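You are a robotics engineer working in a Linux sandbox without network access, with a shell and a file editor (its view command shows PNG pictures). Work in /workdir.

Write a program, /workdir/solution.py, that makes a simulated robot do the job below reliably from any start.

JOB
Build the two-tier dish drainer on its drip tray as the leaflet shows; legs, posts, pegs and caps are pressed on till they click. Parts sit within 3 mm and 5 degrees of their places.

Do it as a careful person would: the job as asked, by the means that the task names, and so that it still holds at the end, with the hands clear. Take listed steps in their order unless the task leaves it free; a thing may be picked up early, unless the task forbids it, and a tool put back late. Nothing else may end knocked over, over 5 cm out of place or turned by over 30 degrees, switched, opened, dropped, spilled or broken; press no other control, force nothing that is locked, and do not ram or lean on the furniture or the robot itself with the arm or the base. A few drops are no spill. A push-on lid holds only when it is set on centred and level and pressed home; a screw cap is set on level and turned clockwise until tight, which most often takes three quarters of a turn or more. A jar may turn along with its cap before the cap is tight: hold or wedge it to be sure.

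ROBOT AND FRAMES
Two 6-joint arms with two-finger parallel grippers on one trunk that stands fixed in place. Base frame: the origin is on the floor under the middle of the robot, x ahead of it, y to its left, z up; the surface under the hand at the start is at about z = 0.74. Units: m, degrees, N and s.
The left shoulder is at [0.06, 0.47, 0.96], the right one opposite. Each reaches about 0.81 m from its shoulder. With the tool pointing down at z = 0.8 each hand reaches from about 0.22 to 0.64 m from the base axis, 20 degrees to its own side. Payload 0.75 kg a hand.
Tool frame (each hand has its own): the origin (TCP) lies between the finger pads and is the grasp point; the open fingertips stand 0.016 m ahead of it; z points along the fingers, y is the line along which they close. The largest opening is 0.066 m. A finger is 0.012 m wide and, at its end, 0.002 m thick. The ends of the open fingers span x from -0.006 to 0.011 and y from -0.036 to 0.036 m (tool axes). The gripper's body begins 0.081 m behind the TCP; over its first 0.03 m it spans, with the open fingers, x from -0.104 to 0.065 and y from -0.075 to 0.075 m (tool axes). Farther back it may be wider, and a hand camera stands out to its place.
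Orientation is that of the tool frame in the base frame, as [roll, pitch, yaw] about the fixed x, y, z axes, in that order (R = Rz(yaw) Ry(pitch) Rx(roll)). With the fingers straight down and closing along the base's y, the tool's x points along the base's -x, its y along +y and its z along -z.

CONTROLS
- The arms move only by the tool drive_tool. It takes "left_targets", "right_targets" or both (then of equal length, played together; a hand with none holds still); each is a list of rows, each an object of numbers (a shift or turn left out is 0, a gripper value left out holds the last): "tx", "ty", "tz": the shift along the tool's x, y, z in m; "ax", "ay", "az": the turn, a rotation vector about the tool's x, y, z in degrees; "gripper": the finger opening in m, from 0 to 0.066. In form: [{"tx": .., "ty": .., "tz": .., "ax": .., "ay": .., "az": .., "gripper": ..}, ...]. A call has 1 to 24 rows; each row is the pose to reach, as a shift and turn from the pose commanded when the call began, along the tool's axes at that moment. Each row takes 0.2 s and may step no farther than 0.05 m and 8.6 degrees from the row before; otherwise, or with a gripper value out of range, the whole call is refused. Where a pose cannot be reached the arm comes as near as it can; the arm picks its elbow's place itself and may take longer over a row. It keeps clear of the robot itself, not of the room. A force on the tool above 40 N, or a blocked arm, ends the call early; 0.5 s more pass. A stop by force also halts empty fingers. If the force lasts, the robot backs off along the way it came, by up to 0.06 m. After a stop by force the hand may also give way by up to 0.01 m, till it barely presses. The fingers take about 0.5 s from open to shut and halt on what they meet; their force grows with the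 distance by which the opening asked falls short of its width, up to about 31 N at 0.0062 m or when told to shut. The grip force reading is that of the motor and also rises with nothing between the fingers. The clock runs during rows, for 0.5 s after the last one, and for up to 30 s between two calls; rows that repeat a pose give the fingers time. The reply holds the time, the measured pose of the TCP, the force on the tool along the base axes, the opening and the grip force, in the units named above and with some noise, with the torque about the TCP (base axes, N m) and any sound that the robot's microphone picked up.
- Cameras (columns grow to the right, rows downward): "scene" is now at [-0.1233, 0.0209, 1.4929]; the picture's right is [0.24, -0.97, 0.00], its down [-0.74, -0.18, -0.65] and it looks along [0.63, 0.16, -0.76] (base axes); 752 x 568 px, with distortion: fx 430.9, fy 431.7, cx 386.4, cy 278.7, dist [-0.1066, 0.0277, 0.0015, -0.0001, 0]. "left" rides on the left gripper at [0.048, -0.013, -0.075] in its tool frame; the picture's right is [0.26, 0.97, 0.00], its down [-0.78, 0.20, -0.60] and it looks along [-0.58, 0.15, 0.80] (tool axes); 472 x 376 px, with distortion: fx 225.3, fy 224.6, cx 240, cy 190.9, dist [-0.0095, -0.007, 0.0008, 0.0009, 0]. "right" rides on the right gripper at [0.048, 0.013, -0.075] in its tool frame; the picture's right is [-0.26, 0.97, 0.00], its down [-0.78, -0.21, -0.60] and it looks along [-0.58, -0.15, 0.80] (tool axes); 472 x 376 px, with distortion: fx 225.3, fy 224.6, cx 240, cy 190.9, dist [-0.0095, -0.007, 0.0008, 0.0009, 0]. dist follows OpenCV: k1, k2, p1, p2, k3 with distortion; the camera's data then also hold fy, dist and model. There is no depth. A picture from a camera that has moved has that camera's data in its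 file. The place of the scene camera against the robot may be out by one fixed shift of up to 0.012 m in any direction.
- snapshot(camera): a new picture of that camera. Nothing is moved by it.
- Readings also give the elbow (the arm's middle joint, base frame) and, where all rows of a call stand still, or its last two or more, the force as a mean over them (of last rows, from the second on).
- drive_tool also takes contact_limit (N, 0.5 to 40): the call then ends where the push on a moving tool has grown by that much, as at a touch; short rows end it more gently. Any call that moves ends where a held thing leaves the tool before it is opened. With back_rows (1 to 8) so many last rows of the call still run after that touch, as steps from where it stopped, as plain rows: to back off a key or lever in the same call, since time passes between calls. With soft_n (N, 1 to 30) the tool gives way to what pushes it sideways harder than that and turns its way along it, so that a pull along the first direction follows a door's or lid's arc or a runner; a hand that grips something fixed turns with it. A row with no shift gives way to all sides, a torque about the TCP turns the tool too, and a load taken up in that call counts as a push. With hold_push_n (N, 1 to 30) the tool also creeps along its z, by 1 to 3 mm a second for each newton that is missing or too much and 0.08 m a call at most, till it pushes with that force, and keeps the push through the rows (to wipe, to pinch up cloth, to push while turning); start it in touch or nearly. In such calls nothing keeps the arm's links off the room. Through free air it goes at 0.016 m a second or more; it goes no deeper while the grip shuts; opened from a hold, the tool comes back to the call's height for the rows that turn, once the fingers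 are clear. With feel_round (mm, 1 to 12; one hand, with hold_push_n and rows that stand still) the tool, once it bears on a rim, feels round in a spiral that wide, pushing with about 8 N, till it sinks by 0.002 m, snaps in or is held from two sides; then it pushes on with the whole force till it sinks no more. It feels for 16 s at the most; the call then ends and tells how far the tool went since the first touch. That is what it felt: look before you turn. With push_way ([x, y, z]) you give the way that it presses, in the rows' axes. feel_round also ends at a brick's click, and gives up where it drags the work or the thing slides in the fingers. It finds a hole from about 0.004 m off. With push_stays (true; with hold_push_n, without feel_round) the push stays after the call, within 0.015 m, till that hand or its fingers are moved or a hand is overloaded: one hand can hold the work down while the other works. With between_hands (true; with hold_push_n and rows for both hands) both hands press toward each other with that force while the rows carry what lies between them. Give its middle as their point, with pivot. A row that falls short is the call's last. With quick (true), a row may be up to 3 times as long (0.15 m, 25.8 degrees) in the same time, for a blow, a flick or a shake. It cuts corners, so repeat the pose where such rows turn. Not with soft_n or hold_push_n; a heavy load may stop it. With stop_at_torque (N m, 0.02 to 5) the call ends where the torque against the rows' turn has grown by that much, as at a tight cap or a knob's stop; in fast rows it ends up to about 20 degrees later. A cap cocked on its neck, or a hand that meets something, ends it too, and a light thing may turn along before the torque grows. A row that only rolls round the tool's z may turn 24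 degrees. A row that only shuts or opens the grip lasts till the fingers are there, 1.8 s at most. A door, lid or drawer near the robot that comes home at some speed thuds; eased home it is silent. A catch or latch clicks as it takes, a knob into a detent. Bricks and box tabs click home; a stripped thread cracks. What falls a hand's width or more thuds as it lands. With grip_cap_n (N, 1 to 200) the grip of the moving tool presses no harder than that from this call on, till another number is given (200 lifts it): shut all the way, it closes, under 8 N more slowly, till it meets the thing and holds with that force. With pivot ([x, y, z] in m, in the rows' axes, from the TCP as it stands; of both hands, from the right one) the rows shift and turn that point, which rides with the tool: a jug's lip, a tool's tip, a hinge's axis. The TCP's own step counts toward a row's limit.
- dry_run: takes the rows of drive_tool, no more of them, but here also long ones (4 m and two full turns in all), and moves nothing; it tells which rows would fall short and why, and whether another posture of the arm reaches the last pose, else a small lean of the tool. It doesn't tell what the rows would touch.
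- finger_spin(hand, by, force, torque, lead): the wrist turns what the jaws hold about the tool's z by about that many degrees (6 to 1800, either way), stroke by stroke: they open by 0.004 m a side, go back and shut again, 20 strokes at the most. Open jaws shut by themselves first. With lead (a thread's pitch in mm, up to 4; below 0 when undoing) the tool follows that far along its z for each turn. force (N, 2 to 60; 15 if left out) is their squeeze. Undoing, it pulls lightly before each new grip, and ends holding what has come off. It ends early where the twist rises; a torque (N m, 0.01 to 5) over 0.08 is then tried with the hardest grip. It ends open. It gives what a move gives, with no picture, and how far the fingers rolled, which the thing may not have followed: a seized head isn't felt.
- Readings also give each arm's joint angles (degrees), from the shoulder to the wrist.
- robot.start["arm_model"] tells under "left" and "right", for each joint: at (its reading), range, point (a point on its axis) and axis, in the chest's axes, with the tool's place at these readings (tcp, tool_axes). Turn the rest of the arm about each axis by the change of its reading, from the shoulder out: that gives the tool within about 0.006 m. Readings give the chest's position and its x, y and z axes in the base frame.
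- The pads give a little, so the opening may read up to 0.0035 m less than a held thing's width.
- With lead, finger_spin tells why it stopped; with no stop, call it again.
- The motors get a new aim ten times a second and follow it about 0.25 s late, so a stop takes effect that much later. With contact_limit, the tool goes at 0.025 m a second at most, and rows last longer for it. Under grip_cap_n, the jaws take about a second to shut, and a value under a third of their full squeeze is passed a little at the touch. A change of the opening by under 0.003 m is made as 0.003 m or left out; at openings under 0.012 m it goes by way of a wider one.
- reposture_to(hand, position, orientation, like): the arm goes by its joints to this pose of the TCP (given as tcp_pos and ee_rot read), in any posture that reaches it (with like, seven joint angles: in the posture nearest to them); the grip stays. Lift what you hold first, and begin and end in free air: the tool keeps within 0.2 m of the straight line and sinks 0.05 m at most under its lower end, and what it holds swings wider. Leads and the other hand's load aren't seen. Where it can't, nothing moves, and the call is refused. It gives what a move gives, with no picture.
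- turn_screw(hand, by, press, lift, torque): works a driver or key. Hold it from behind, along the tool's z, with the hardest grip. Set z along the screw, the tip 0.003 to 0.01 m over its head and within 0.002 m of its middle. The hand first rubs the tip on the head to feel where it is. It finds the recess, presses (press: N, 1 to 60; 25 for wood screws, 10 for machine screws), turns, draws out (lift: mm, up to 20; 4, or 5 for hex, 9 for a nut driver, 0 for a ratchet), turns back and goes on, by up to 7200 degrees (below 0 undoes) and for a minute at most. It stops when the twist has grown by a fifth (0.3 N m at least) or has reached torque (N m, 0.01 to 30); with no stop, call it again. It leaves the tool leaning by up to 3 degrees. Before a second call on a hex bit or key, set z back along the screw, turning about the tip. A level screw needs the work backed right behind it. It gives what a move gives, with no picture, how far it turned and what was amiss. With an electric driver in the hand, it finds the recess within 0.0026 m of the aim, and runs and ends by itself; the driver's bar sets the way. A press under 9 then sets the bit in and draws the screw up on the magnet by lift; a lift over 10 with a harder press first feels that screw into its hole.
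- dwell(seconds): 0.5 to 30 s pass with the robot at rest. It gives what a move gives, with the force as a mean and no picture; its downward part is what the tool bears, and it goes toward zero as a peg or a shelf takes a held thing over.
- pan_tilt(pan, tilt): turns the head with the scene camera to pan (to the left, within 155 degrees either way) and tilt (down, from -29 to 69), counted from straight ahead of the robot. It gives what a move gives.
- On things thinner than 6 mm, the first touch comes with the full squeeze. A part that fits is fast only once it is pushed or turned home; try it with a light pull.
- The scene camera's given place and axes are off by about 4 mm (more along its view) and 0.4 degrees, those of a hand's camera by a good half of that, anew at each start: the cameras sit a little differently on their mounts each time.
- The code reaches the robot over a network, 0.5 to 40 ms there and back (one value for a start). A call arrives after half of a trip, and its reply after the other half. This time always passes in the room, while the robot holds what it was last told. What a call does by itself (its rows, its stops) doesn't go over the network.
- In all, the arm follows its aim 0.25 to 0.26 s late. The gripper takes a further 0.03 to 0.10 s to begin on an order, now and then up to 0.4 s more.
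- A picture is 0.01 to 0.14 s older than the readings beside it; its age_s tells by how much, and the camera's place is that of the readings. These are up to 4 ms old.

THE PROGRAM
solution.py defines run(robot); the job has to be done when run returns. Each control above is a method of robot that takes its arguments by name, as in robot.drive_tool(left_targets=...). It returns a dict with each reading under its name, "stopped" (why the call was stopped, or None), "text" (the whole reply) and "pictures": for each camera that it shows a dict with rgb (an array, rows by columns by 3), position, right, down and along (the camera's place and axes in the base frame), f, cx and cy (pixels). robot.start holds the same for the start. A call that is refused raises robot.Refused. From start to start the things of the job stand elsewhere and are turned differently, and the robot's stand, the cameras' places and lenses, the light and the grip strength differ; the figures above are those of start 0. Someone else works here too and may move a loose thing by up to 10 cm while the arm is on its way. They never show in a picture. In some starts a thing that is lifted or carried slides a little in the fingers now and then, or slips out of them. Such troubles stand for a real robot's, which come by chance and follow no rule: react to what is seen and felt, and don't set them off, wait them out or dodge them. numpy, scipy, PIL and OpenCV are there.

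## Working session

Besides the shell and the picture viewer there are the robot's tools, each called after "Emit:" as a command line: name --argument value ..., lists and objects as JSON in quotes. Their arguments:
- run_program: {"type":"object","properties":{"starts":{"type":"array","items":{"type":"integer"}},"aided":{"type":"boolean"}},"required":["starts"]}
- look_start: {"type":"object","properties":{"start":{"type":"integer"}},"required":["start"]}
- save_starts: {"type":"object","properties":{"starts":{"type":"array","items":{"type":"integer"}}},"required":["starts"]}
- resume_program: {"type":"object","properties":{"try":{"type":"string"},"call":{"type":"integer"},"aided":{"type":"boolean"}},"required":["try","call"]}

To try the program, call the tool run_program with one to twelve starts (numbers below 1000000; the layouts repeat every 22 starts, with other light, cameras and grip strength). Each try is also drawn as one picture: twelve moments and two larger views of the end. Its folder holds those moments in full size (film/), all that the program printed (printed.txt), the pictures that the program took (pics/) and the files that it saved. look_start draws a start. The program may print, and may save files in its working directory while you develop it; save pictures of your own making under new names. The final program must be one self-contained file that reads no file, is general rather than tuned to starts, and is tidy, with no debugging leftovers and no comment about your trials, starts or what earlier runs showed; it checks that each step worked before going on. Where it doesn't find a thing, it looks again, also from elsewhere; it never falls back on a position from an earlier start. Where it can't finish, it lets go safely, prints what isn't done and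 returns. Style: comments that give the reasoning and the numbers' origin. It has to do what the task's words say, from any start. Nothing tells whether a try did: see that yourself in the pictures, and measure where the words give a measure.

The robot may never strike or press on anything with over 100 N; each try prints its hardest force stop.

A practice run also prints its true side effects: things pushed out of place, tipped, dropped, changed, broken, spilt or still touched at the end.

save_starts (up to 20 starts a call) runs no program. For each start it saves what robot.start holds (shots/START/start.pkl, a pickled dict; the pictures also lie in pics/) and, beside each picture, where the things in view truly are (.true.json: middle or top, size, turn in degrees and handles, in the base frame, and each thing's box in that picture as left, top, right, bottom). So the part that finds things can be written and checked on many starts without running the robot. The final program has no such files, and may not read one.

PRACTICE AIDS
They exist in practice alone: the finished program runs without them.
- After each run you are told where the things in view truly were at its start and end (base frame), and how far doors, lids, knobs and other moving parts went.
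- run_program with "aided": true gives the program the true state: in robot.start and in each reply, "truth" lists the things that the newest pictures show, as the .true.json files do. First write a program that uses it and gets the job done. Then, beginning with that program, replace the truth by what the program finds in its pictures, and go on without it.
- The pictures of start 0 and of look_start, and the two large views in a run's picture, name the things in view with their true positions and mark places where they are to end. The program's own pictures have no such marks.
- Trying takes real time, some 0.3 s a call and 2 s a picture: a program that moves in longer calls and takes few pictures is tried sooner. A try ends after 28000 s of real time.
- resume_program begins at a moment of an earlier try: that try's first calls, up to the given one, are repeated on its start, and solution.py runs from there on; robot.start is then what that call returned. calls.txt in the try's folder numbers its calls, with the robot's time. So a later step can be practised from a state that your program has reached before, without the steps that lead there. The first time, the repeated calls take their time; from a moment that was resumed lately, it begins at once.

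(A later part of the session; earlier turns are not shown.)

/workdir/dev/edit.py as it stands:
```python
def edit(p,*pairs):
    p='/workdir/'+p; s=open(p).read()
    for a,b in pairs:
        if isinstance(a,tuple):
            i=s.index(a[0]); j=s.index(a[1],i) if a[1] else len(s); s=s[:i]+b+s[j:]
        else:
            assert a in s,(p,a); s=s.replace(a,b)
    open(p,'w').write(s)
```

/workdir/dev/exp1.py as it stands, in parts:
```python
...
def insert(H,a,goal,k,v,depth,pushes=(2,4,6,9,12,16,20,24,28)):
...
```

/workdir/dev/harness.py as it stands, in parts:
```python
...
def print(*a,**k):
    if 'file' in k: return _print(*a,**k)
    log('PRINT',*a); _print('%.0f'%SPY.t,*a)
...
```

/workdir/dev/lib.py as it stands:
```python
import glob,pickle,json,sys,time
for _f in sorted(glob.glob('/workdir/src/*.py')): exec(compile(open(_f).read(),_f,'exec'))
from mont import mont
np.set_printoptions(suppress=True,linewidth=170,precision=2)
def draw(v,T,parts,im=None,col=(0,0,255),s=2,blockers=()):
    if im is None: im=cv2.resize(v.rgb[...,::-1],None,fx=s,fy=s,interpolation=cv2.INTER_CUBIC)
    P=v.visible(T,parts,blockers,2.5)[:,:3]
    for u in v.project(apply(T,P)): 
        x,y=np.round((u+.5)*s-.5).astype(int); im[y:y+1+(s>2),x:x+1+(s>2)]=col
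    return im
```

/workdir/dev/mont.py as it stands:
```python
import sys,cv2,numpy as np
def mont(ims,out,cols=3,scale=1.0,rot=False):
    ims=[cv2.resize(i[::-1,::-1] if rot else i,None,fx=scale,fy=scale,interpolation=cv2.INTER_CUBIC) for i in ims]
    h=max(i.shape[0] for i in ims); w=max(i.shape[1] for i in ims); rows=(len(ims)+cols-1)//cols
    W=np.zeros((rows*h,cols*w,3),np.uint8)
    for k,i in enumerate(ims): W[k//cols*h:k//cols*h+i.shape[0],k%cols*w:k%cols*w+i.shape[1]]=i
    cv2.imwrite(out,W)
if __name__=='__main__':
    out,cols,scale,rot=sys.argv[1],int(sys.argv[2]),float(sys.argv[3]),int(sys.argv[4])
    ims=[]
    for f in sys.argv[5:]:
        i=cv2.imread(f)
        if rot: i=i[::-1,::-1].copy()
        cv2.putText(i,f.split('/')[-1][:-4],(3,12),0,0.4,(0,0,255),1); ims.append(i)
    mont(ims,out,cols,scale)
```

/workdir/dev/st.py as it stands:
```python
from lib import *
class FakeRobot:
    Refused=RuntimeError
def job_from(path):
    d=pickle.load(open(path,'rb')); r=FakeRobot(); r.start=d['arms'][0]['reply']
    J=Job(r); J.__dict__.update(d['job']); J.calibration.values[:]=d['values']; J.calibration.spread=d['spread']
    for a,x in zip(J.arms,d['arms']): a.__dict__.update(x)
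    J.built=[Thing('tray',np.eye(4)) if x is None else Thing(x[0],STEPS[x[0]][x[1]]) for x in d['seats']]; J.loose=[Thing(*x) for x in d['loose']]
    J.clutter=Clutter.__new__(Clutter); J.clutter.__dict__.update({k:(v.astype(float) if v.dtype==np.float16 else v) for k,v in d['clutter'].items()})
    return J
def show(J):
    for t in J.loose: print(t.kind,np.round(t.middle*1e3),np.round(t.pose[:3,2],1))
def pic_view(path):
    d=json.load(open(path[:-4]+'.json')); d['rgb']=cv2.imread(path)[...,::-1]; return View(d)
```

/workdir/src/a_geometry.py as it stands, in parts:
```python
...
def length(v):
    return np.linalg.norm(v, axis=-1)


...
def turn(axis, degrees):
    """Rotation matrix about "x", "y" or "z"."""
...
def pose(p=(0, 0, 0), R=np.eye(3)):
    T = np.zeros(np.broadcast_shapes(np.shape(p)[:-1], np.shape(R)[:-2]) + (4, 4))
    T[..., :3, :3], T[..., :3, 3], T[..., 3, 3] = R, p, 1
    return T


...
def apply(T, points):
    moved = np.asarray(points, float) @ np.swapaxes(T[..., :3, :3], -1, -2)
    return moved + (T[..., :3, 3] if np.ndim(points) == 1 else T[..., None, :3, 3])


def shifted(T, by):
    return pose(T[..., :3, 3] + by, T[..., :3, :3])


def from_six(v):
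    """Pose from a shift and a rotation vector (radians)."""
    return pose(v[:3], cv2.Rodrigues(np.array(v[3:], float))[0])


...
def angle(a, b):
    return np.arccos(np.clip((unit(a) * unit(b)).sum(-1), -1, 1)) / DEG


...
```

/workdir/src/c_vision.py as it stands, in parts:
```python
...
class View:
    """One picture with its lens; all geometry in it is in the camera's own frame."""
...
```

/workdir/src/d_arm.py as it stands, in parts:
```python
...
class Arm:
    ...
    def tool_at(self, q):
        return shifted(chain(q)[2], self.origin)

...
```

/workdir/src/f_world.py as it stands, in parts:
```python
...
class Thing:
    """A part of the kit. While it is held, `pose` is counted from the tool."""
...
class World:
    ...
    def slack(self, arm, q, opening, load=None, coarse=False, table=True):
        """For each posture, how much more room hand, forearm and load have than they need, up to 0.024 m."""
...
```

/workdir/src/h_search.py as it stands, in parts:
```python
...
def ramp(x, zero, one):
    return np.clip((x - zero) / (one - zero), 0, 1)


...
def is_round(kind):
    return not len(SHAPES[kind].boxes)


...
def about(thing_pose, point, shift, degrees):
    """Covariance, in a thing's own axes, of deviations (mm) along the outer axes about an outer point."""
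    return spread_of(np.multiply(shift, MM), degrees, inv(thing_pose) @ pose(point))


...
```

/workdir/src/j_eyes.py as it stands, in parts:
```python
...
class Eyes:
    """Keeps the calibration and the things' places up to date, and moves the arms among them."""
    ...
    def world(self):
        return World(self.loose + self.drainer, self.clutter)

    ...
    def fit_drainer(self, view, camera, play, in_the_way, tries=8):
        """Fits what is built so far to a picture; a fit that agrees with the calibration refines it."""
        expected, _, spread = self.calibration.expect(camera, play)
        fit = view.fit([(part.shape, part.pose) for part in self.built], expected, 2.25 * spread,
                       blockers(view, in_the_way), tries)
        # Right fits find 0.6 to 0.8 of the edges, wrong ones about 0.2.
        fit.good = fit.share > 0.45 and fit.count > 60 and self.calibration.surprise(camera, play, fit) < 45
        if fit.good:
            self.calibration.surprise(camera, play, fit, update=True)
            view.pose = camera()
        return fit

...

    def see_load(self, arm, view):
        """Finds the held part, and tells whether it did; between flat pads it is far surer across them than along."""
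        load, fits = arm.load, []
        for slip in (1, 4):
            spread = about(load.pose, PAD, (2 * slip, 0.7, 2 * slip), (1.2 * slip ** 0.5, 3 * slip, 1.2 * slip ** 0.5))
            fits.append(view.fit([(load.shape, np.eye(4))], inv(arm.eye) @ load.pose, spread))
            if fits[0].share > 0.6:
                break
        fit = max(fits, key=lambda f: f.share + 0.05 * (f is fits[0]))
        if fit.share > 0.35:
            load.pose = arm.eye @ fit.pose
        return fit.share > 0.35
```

View /tmp/a.png

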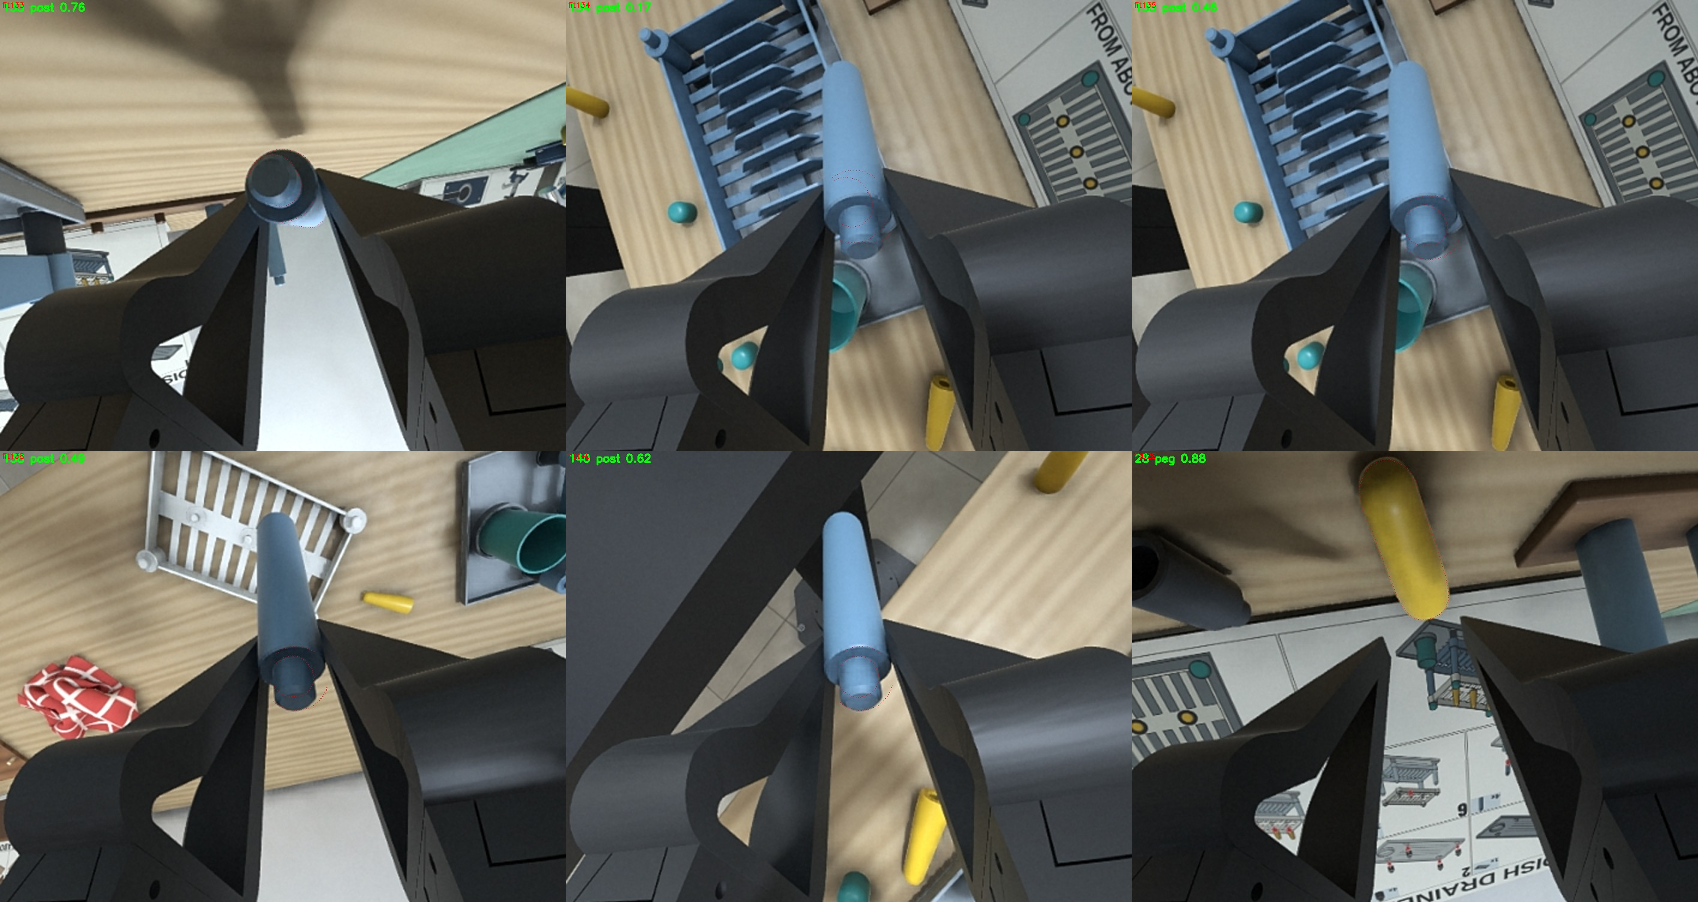

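View /tmp/b.png

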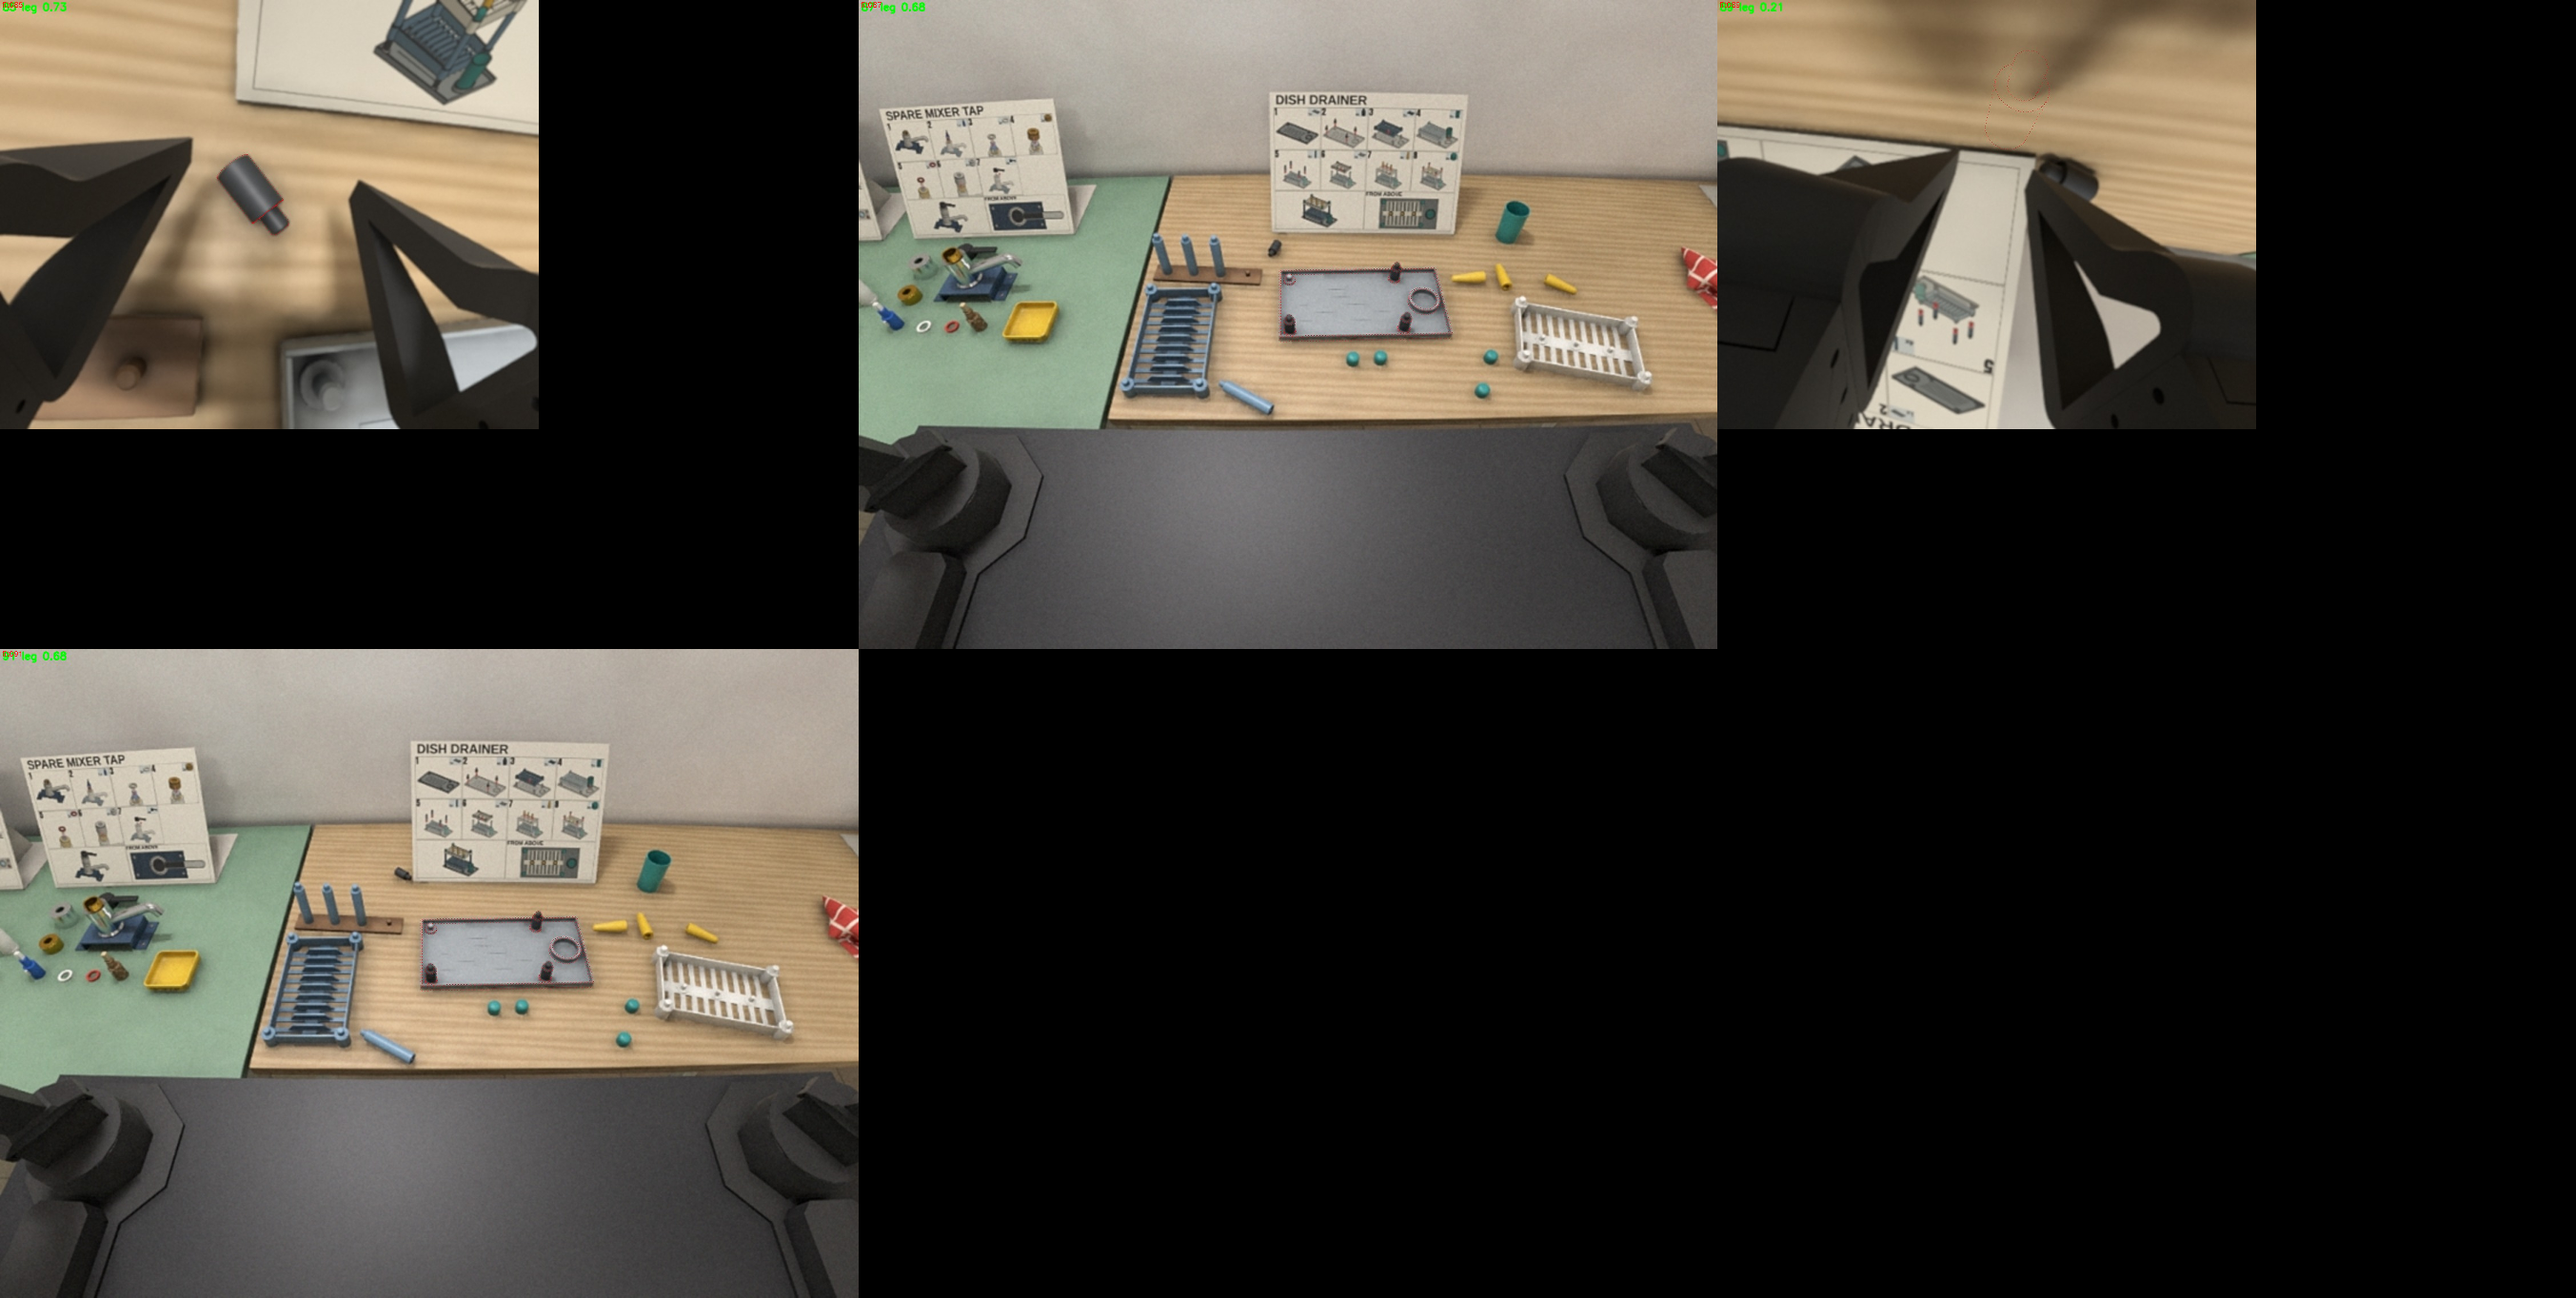

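```bash
cd /workdir/dev; cat t25.py; cat > t32.py <<'E'
# clearance along logged travels: run dir, state file, t0, t1
from st import *
run,st,t0,t1=sys.argv[1],sys.argv[2],float(sys.argv[3]),float(sys.argv[4])
J=job_from(f'../runs/{run}/{st}.pkl'); M=pickle.load(open(f'../runs/{run}/moves.pkl','rb'))
show(J)
for name,r0,aim0,W,push,load,ta,r1,aim1,F,tb in M:
    if t0<=ta<=t1:
        a=J.arms[name=='right']; print(name,load,'%.1f-%.1f'%(ta,tb),len(W),'F',F)
        P=np.vstack([r0,W])+a.errors[:6]
        P=P[np.r_[True,np.abs(np.diff(P,axis=0)).max(1)>0]]
        if len(P)>1 and np.abs(P[0]-P[-1]).max()>10:
          for p,q in zip(P,P[1:]):
            Q=np.linspace(p,q,9); T=a.tool_at(Q)
            print('   ',p.round(),'>',q.round()); print('     tcp',(T[::2,:3,3]*1e3).astype(int).tolist(),'slack',(J.world.slack(a,Q,.03)*1e3).round())
E
python t32.py 024_start99 state248 490 510 | tail -12;  python t32.py 024_start95 state345 660 682
```

```text
from lib import *
M=pickle.load(open(sys.argv[1]+'/moves.pkl','rb')); t0,t1=map(float,sys.argv[2:4])
for n,r0,a0,w,push,load,t,r1,a1,F,te in M:
    if t0<=t<=t1:
        sh=np.array([.06,.47 if n=='left' else -.47,.96]); P=lambda q:np.round((chain(q)[2][:3,3]+sh)*1e3).astype(int)
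        print(n[0],load,'%.1f-%.1f'%(t,te),P(r0),'>',[P(q).tolist() for q in w[::2]],'end',P(r1))
post [579. 286. 801.] [-0.  0.  1.]
post [573. 228. 802.] [-0.  0.  1.]
peg [ 561. -431.  749.] [ 1.  -0.  -0.1]
peg [ 562. -354.  750.] [-0.   1.  -0.1]
cap [ 287. -320.  750.] [-0.  0.  1.]
cap [ 358. -145.  750.] [-0.  0.  1.]
cap [ 357. -353.  750.] [-0.  0.  1.]
cap [355. -94. 750.] [-0.  0.  1.]
peg [ 531. -549.  750.] [-0.5 -0.9 -0.1]
post [280.  99. 750.] [0.5 0.9 0. ]
plate tier [399. 240. 761.] [0. 0. 1.]
leg [641.  59. 750.] [-0.9  0.3  0. ]
glass tier [ 393. -553.  761.] [-0.  0.  1.]
post [642. 193. 801.] [-0.  0.  1.]
post [642. 134. 802.] [-0. -0.  1.]
peg [ 377. -220.  749.] [ 0.4 -0.9 -0.1]
cap [ 320. -341.  750.] [-0.  0.  1.]
cap [ 317. -293.  750.] [-0.  0.  1.]
cap [ 365. -291.  750.] [-0.  0.  1.]
cap [ 350. -119.  750.] [-0.  0.  1.]
peg [ 530. -401.  750.] [-0.5 -0.9 -0.1]
peg [281.  49. 774.] [0. 0. 1.]
post [429. 148. 750.] [-0.9 -0.5  0. ]
right None 661.3-663.2 3 F [-1.7 -4.5  0.9]
right post 664.2-666.1 2 F [ 1.3  4.  -1.8]
right post 666.1-680.2 5 F [ 0.1 -0.2  1. ]
    [ 68.  63.  52. -60.  36.  80.] > [ 68.  45.  52. -60.  36.  80.]
     tcp [[409, 136, 795], [413, 146, 850], [415, 152, 905], [416, 154, 961], [415, 151, 1016]] slack [19. 24. 24. 24. 24. 24. 24. 24. 24.]
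    [ 68.  45.  52. -60.  36.  80.] > [42. 29. 66. -9. 47. 88.]
     tcp [[415, 151, 1016], [466, 93, 1013], [503, 34, 1010], [526, -21, 1010], [539, -71, 1014]] slack [24. 24. 24. 24. 24. 24. 24. 24. 24.]
    [42. 29. 66. -9. 47. 88.] > [15. 30. 80. 41. 58. 96.]
     tcp [[539, -71, 1014], [546, -114, 977], [548, -153, 949], [548, -187, 932], [550, -218, 925]] slack [24. 24. 24. 24. 24. 24. 24. 24. 24.]
right post 680.2-682.5 2 F [-0.9 -0.7 -1.7]
```

```bash
cd /workdir/runs; python - <<'E'
import glob,re,numpy as np
from collections import defaultdict
sh=defaultdict(list)
for f in sorted(glob.glob('02*/log.txt')):
    L=open(f).read().split('\n'); 
    for i,l in enumerate(L):
        if 'load open' in l:
            m=re.search(r'fit (\d+) (.*) share (\S+) n (\d+) off \[(.*)\]',L[i-1])
            if not m: continue
            o=np.array(m[5].split(),float); first='closed' in L[i-2] or 'closed' in L[i-3]
            sh[m[2]].append(float(m[3]))
            if not first and (np.abs(o[:3]).max()>3.5 or np.abs(o[3:5]).max()>4) or float(m[3])<.56: print(f[:12],l[:10],m[1],m[2],m[3],m[4],o,'first' if first else '',l[l.index('F'):])
for k,v in sh.items(): print(k,len(v),np.percentile(v,[0,2,10,50]).round(2))
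E
```

```text
020_start66/ 367  651.4 125 post 0.72 148 [-4.6  1.4  0.1  0.8  2.7  0. ]  F 33 truth- (array([-0.5, -1.4,  0.2]), 'tilt', 0, '')
020_start74/ 228  427.1 78 post 0.55 96 [ 0.  -0.1 -0.1 -0.1 -0.1 -0. ]  F 33 truth- (array([ 4.3,  1.4, -1.3]), 'tilt', 1, '')
020_start74/ 320  566.1 111 glass tier 0.53 515 [-0.1 -0.6 -0.4 -0.3  0.  -0.3] first F 33 truth- (array([ 3.8, -0.2,  1.4]), 'tilt', 0, '')
020_start74/ 323  576.6 113 glass tier 0.45 512 [-0.1  0.  -0.1  0.  -0.1 -0.1]  F 34 truth- (array([3.8, 1.4, 0.6]), 'tilt', 0, '')
020_start74/ 325  578.1 116 glass tier 0.31 775 [-0.1  0.5 -0.5  1.6  0.6  0.2]  F 34 truth- (array([3.6, 1.2, 0.2]), 'tilt', 0, '')
020_start76/ 279  542.2 95 post 0.78 107 [ 4.  -0.3  0.4 -0.2 -2.4  0. ]  F 23 truth- (array([-0.6,  0.8, -0.6]), 'tilt', 2, '')
022_start67/ 174  320.2 70 leg 0.74 90 [ 0.7 -0.8 -3.6 -0.7  0.3  0. ]  F 25 truth- [-0.2 -2.3  4. ] tilt 1
022_start68/ 160  315.7 61 leg 0.54 102 [ 0.  -4.4  9.8 -1.5  4.2  0. ] first F 33 truth- [ -4.3   4.  -10. ] tilt 0
022_start68/ 163  322.9 63 leg 0.65 92 [ -0.1   4.5 -11.8   0.1  -3.7  -0.1]  F 33 truth- [-3.6  0.6  2.3] tilt 4
022_start68/ 340  597.4 139 post 0.48 92 [-0.7 -0.6 -4.3 -0.9 -0.7  0.1]  F 33 truth- [-3.4  3.   0.3] tilt 0
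022_start68/ 342  599.2 142 post 0.49 94 [-5.4  1.8 -1.1  1.   2.6 -0. ]  F 33 truth- [-3.4 -0.2  1.3] tilt 3
022_start68/ 367  634.4 155 post 0.50 96 [ 0.   0.1 -2.4 -0.1 -0.8  0. ]  F 33 truth- [-3.  -0.3  1.2] tilt 0
022_start68/ 369  636.2 158 post 0.52 98 [ 3.1  0.4 -1.3  0.1 -2.2 -0.1]  F 33 truth- [-3.3  1.5  2.6] tilt 0
022_start69/ 358  677.6 139 post 0.55 91 [ 1.1 -0.2  6.   1.   1.1 -0.1]  F 28 truth- [-0.7 -0.5  0.3] tilt 0
022_start69/ 463  849.1 184 post 0.82 156 [-0.2 -0.1 -0.  -0.   4.9  0.1]  F 28 truth- [ 1.8 -1.4  4.4] tilt 90
022_start74/ 385  642.2 156 post 0.68 150 [-4.1  2.7  0.2  1.6  2.4 -0.1]  F 33 truth- [ 6.5 -2.9 -0.3] tilt 1
022_start74/ 423  695.4 168 glass tier 0.51 200 [ 0.2 -1.1 -0.1 -0.1  0.2 -0.4] first F 33 truth- [ 4.1 -0.7  1.2] tilt 0
022_start74/ 491  790.0 206 glass tier 0.52 214 [-0.2  0.4 -0.2 -0.   0.3 -0.2] first F 33 truth- [6.3 3.3 1.9] tilt 0
022_start74/ 494  799.4 208 glass tier 0.42 263 [-0.4 -0.5  0.3 -0.3 -0.4  0.6]  F 32 truth- [ 3.8  2.1 -0.4] tilt 0
024_start101 315  608.2 118 post 0.61 102 [-4.4 -2.2 -0.6 -1.3  2.7 -0. ]  F 33 truth- [ 2.5 -2.4  1.6] tilt 0
024_start88/ 335  591.2 125 post 0.58 99 [ 4.   3.8  0.   2.3 -2.3  0. ]  F 31 truth- [-4.6 -1.7 -0.8] tilt 0
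024_start88/ 337  593.2 127 post 0.83 97 [-4.3 -3.4  0.4 -2.1  2.5 -0. ]  F 32 truth- [-2.  -0.8 -1.1] tilt 3
024_start95/ 362  680.2 135 post 0.46 87 [-16.5  -1.2 -11.1  -0.3   2.7   0.1]  F 21 truth- [ 4.9 40.7 20.9] tilt 54
024_start95/ 367  691.0 138 post 0.49 84 [ 1.2  4.  -0.2  2.1 -0.6 -1.2]  F 21 truth- [-41.3   5.6  -6.3] tilt 16
024_start95/ 370  705.9 140 post 0.62 89 [ 2.5  6.4  0.6  3.7 -1.4 -1.2]  F 21 truth- [-26.9  25.6  20.8] tilt 55
peg 124 [0.67 0.69 0.74 0.87]
leg 195 [0.54 0.65 0.7  0.79]
plate tier 38 [0.63 0.64 0.65 0.71]
cup 38 [0.72 0.73 0.75 0.86]
post 165 [0.46 0.49 0.62 0.76]
glass tier 40 [0.31 0.4  0.52 0.73]
cap 99 [0.73 0.78 0.86 0.93]
```

```bash
cd /workdir/dev; python - <<'E'
import os; os.chdir('/workdir'); import sys; sys.path.insert(0,'dev')
from edit import edit
edit('src/j_eyes.py',
 (('    def see_load(self, arm, view):',None),'''    def see_load(self, arm, view):
        """Finds the held part, and tells whether it did. Between flat pads it can slide and swivel."""
        load = arm.load

        def fitted(swivel, slip):
            T = pose(PAD, turn("y", swivel)) @ pose(-PAD) @ load.pose
            spread = about(T, PAD, (2 * slip, 0.7, 2 * slip), (1.2, 2 * slip + 1, 1.2))
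            return view.fit([(load.shape, np.eye(4))], inv(arm.eye) @ T, spread)

        fit = fitted(0, 1)
        if fit.share < 0.6:
            others = [fitted(swivel, 2.5) for swivel in (range(-120, 121, 15) if is_round(load.kind) else (-15, 0, 15))]
            fit = max([fit] + others, key=lambda f: f.share * ramp(f.count, 20, 60) + 0.12 * (f is fit))
        if fit.share > 0.35:
            load.pose = arm.eye @ fit.pose
        return fit.share > 0.35
'''))
E
cat > t33.py <<'E'
# see_load on logged pictures with poor first fits, and with made-up swivels
from lib import *
import re
np.seterr(all='ignore')
class A: pass
def case(run,n,swivel=0,slide=0):
    d=pickle.load(open(f'{run}/fit{n:03d}.pkl','rb')); v=View(d['pic']); v.pose=d['pose']; v.free=d['free']
    best=None
    a=A(); name='left' if np.dot(d['pic']['right'],d['pic']['right'])and SIDE[0]=='left' else 'right'
    a.eye=from_six(np.array(CAMERA_MOUNT[name])*np.repeat([MM,DEG],3)); T0=a.eye@d['expected']
    a.load=Thing(d['parts'][0][0],shifted(pose(PAD,turn('y',swivel))@pose(-PAD)@T0,np.array([slide,0,slide])*MM)); t=time.time()
    sh=[]; f=v.fit
    def spy(*x): r=f(*x); sh.append(r.share); return r
    v.fit=spy
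    ok=Eyes.see_load(None,a,v); o=a.load.pose@inv(T0)
    return ok,angle(a.load.pose[:3,2],T0[:3,2]),length(apply(o,PAD)-PAD)*1e3,sh,time.time()-t
SIDE=['left']; rng=np.random.default_rng(0)
for f in sorted(glob.glob('../runs/02*/log.txt')):
    L=open(f).read().split('\n')
    for i,l in enumerate(L):
        if '= MOVE' in l: SIDE[0]=re.search('(left|right) lean',l)[1]
        m=re.search(r'fit (\d+) (.*) share (\S+) n (\d+)',l)
        if m and any(k in x for x in L[i+1:i+3] for k in('load open','push ')) and not('fit' in L[i-1] and L[i-1][:3]==l[:3]) and L[i+1][:3]==l[:3]:
            if sys.argv[1]=='poor' and float(m[3])<.6:
                r=case(f[:-8],int(m[1])); 
                if r[1]>3 or r[2]>3 or not r[0]: print(f[8:20],m[1],m[2],m[3],r[0],'turn %.0f shift %.0f'%r[1:3],'first %.2f best %.2f %.1fs'%(r[3][0],max(r[3]),r[4]))
            if sys.argv[1]=='made' and float(m[3])>.6 and rng.random()<.06 and 'tier' not in m[2]:
                s=rng.uniform(-70,70); r=case(f[:-8],int(m[1]),s,rng.normal()*2)
                print(f[8:20],m[1],m[2],m[3],'sw %.0f'%s,r[0],'turn %.0f shift %.0f'%r[1:3],'first %.2f best %.2f'%(r[3][0],max(r[3]))) if r[1]>5 or r[2]>3 else print('.',end='')
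E
(python t33.py poor > /tmp/p.txt & python t33.py made; wait; echo; cat /tmp/p.txt)
```

```text
.020_start66/ 49 leg 0.75 sw 50 True turn 7 shift 2 first 0.33 best 0.75
.020_start66/ 162 peg 0.87 sw -23 True turn 14 shift 4 first 0.75 best 0.75
.........022_start67/ 180 peg 0.92 sw 30 True turn 17 shift 4 first 0.65 best 0.65
022_start67/ 237 cap 0.88 sw -47 True turn 47 shift 5 first 0.61 best 0.61
022_start67/ 247 cap 0.91 sw 30 True turn 26 shift 2 first 0.90 best 0.90
.....022_start69/ 275 cap 0.82 sw -18 True turn 12 shift 3 first 0.76 best 0.76
..022_start74/ 81 leg 0.81 sw -44 True turn 10 shift 4 first 0.47 best 0.81
..022_start74/ 307 cap 0.84 sw 68 True turn 8 shift 3 first 0.46 best 0.87
.024_start101 150 post 0.75 sw -18 True turn 3 shift 3 first 0.70 best 0.70
....024_start101 213 cap 0.88 sw 18 True turn 7 shift 2 first 0.81 best 0.81
024_start101 245 cap 0.95 sw 22 True turn 17 shift 2 first 0.80 best 0.80
....024_start88/ 262 cap 0.84 sw -33 True turn 35 shift 11 first 0.64 best 0.64
.......024_start95/ 81 leg 0.66 sw -47 True turn 6 shift 1 first 0.41 best 0.79
...024_start99/ 36 leg 0.80 sw -0 True turn 1 shift 4 first 0.82 best 0.82

020_start74/ 80 post 0.56 True turn 2 shift 4 first 0.52 best 0.56 2.0s
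022_start68/ 62 leg 0.52 True turn 3 shift 8 first 0.52 best 0.63 1.7s
022_start68/ 138 post 0.46 True turn 3 shift 2 first 0.46 best 0.49 2.4s
022_start69/ 49 leg 0.58 True turn 6 shift 16 first 0.58 best 0.73 1.2s
022_start74/ 188 glass tier 0.00 True turn 2 shift 4 first 0.00 best 0.67 0.5s
022_start74/ 194 glass tier 0.00 False turn 0 shift 0 first 0.00 best 0.04 0.4s
022_start74/ 196 glass tier 0.00 False turn 0 shift 0 first 0.00 best 0.05 0.4s
022_start74/ 198 glass tier 0.00 False turn 0 shift 0 first 0.00 best 0.04 0.5s
024_start101 117 post 0.59 True turn 3 shift 2 first 0.59 best 0.59 2.4s
024_start88/ 124 post 0.58 True turn 3 shift 1 first 0.58 best 0.60 2.2s
024_start95/ 134 post 0.17 True turn 54 shift 5 first 0.17 best 0.73 1.4s
024_start95/ 137 post 0.45 True turn 57 shift 18 first 0.45 best 0.63 1.3s
024_start95/ 139 post 0.51 True turn 56 shift 19 first 0.51 best 0.84 1.2s
```

```bash
cd /workdir/dev; grep -n -B6 -A12 "fit 49 " ../runs/022_start69/log.txt | cut -c1-170; grep -n -B6 -A6 "fit 61 " ../runs/022_start68/log.txt | cut -c1-170;  python mont.py /tmp/a.png 3 0.6 0 ../runs/022_start69/fit049.jpg ../runs/022_start68/fit061.jpg ../runs/022_start68/fit063.jpg ../runs/022_start68/fit139.jpg ../runs/024_start88/fit125.jpg ../runs/024_start101/fit118.jpg
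```

```text
84-121  248.0   fit 46 leg share 0.90 n 87 off [ 0.1 -0.   0.  -0.  -0.2  0. ] 0.1s
85-121  248.0  load open 19.8 F 28 truth- [-1.9  1.5 -0.3] tilt 2
86-121  248.0   fit 47 leg share 0.65 n 501 off [ 0.4 -0.8 -0.1  0.3 -0.4  0.1] 0.1s
87-123  252.2    start q [ -64.1   55.2   77.7  123.    25.6 -137.6] at [-0.6  0.4 14.8] axis [0.1 0.1] F [-2.3  2.4  0.9] open 19.8
88-126  254.9   fit 48 leg share 0.89 n 86 off [ 0.1  0.1 -0.   0.1 -0.1  0. ] 0.1s
89-126  254.9    push 2 at [1.1 1.7 9.6] axis [-0.3 -0.6] F [ 1.6 -2.5  4.3] open 19.8
90:128  256.4   fit 49 leg share 0.58 n 90 off [-0.8 -0.1 -0.2  0.   0.  -0. ] 0.2s
91-128  256.4   fit 50 leg share 0.69 n 94 off [17.1  0.6  3.9 -0.3 -9.1  0.5] 0.1s
92-128  256.4    push 3.5 at [ 9.6 13.4  5.1] axis [-5.8 -6.9] F [ 1.7 -1.2  3.7] open 19.8
93-130  257.9   fit 51 leg share 0.70 n 94 off [ 1.3  0.2  0.1  0.  -0.4  0.1] 0.1s
94-130  257.9    push 3 at [11.9 15.6  5.2] axis [-6.2 -7.5] F [-6.3  9.4 11.9] open 19.8
95-132  259.2   fit 52 leg share 0.65 n 131 off [ 0.4  0.4 -0.   0.5  0.2  0.2] 0.1s
96-132  259.2    push 3 at [13.4 17.3  5.2] axis [-5.8 -7.8] F [-5.5  8.9 11.4] open 19.8
97-133  260.7    [drive_tool] None | heard: snap
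98-133  260.7    push 6 at [13.9 18.   4. ] axis [-5.7 -7.8] F [-7.3 10.9 16.4] open 19.8
99-134  261.8  pressed True
100-137  264.9   fit 53 leg share 0.74 n 136 off [ 2.   0.5 -0.1  1.5 -0.8 -0. ] 0.1s
101-137  264.9  SEAT leg [ 2.   0.5 -0.1  1.5 -0.8 -0. ] truth- [ 0.  -2.5 -0. ] tilt 0
102-137  264.9 STATE 137
110-153  301.8   fit 58 leg share 0.69 n 278 off [-2.2 -1.2 -0.9  0.1  0.   0. ] 0.2s
111-153  301.8 ===== MOVE leg [530.1 300.4 761. ] axis [0. 0. 1.] left lean -12 at [0, 0, 19] to seat [-145.  -65.   10.]
112-155  309.2   fit 59 leg share 0.66 n 102 off [ 0.1  0.1 -0.2  0.2 -0.1 -0. ] 0.1s
113-155  309.2  loose [530.3 300.5 760.8] hd -115 lead 0.00 truth- [-3.3  0.5  0.2] tilt 0
114-158  313.8  closed 19.6 off [-0.3 -0.1 -0.1  0.1  0.   0. ] q [ -15.2   39.7   89.4  -13.7   44.7 -115.9]
115-160  315.7   fit 60 leg share 0.49 n 93 off [-0.1 -0.1  0.4  0.3 -0.2 -0. ] 0.1s
116:160  315.7   fit 61 leg share 0.54 n 102 off [ 0.  -4.4  9.8 -1.5  4.2  0. ] 0.1s
117-160  315.7  load open 19.6 F 33 truth- [ -4.3   4.  -10. ] tilt 0
118-163  322.9   fit 62 leg share 0.52 n 94 off [-0.   4.1 -7.7  1.6 -2.3  0.1] 0.1s
119-163  322.9   fit 63 leg share 0.65 n 92 off [ -0.1   4.5 -11.8   0.1  -3.7  -0.1] 0.1s
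120-163  322.9  load open 19.6 F 33 truth- [-3.6  0.6  2.3] tilt 4
121-163  322.9   fit 64 leg share 0.65 n 273 off [-1.1 -1.2  1.3 -0.1 -0.   0. ] 0.1s
122-165  325.1   fit 65 leg share 0.58 n 88 off [ 0.2 -0.1 -0.2 -0.6 -0.8 -0. ] 0.1s
```

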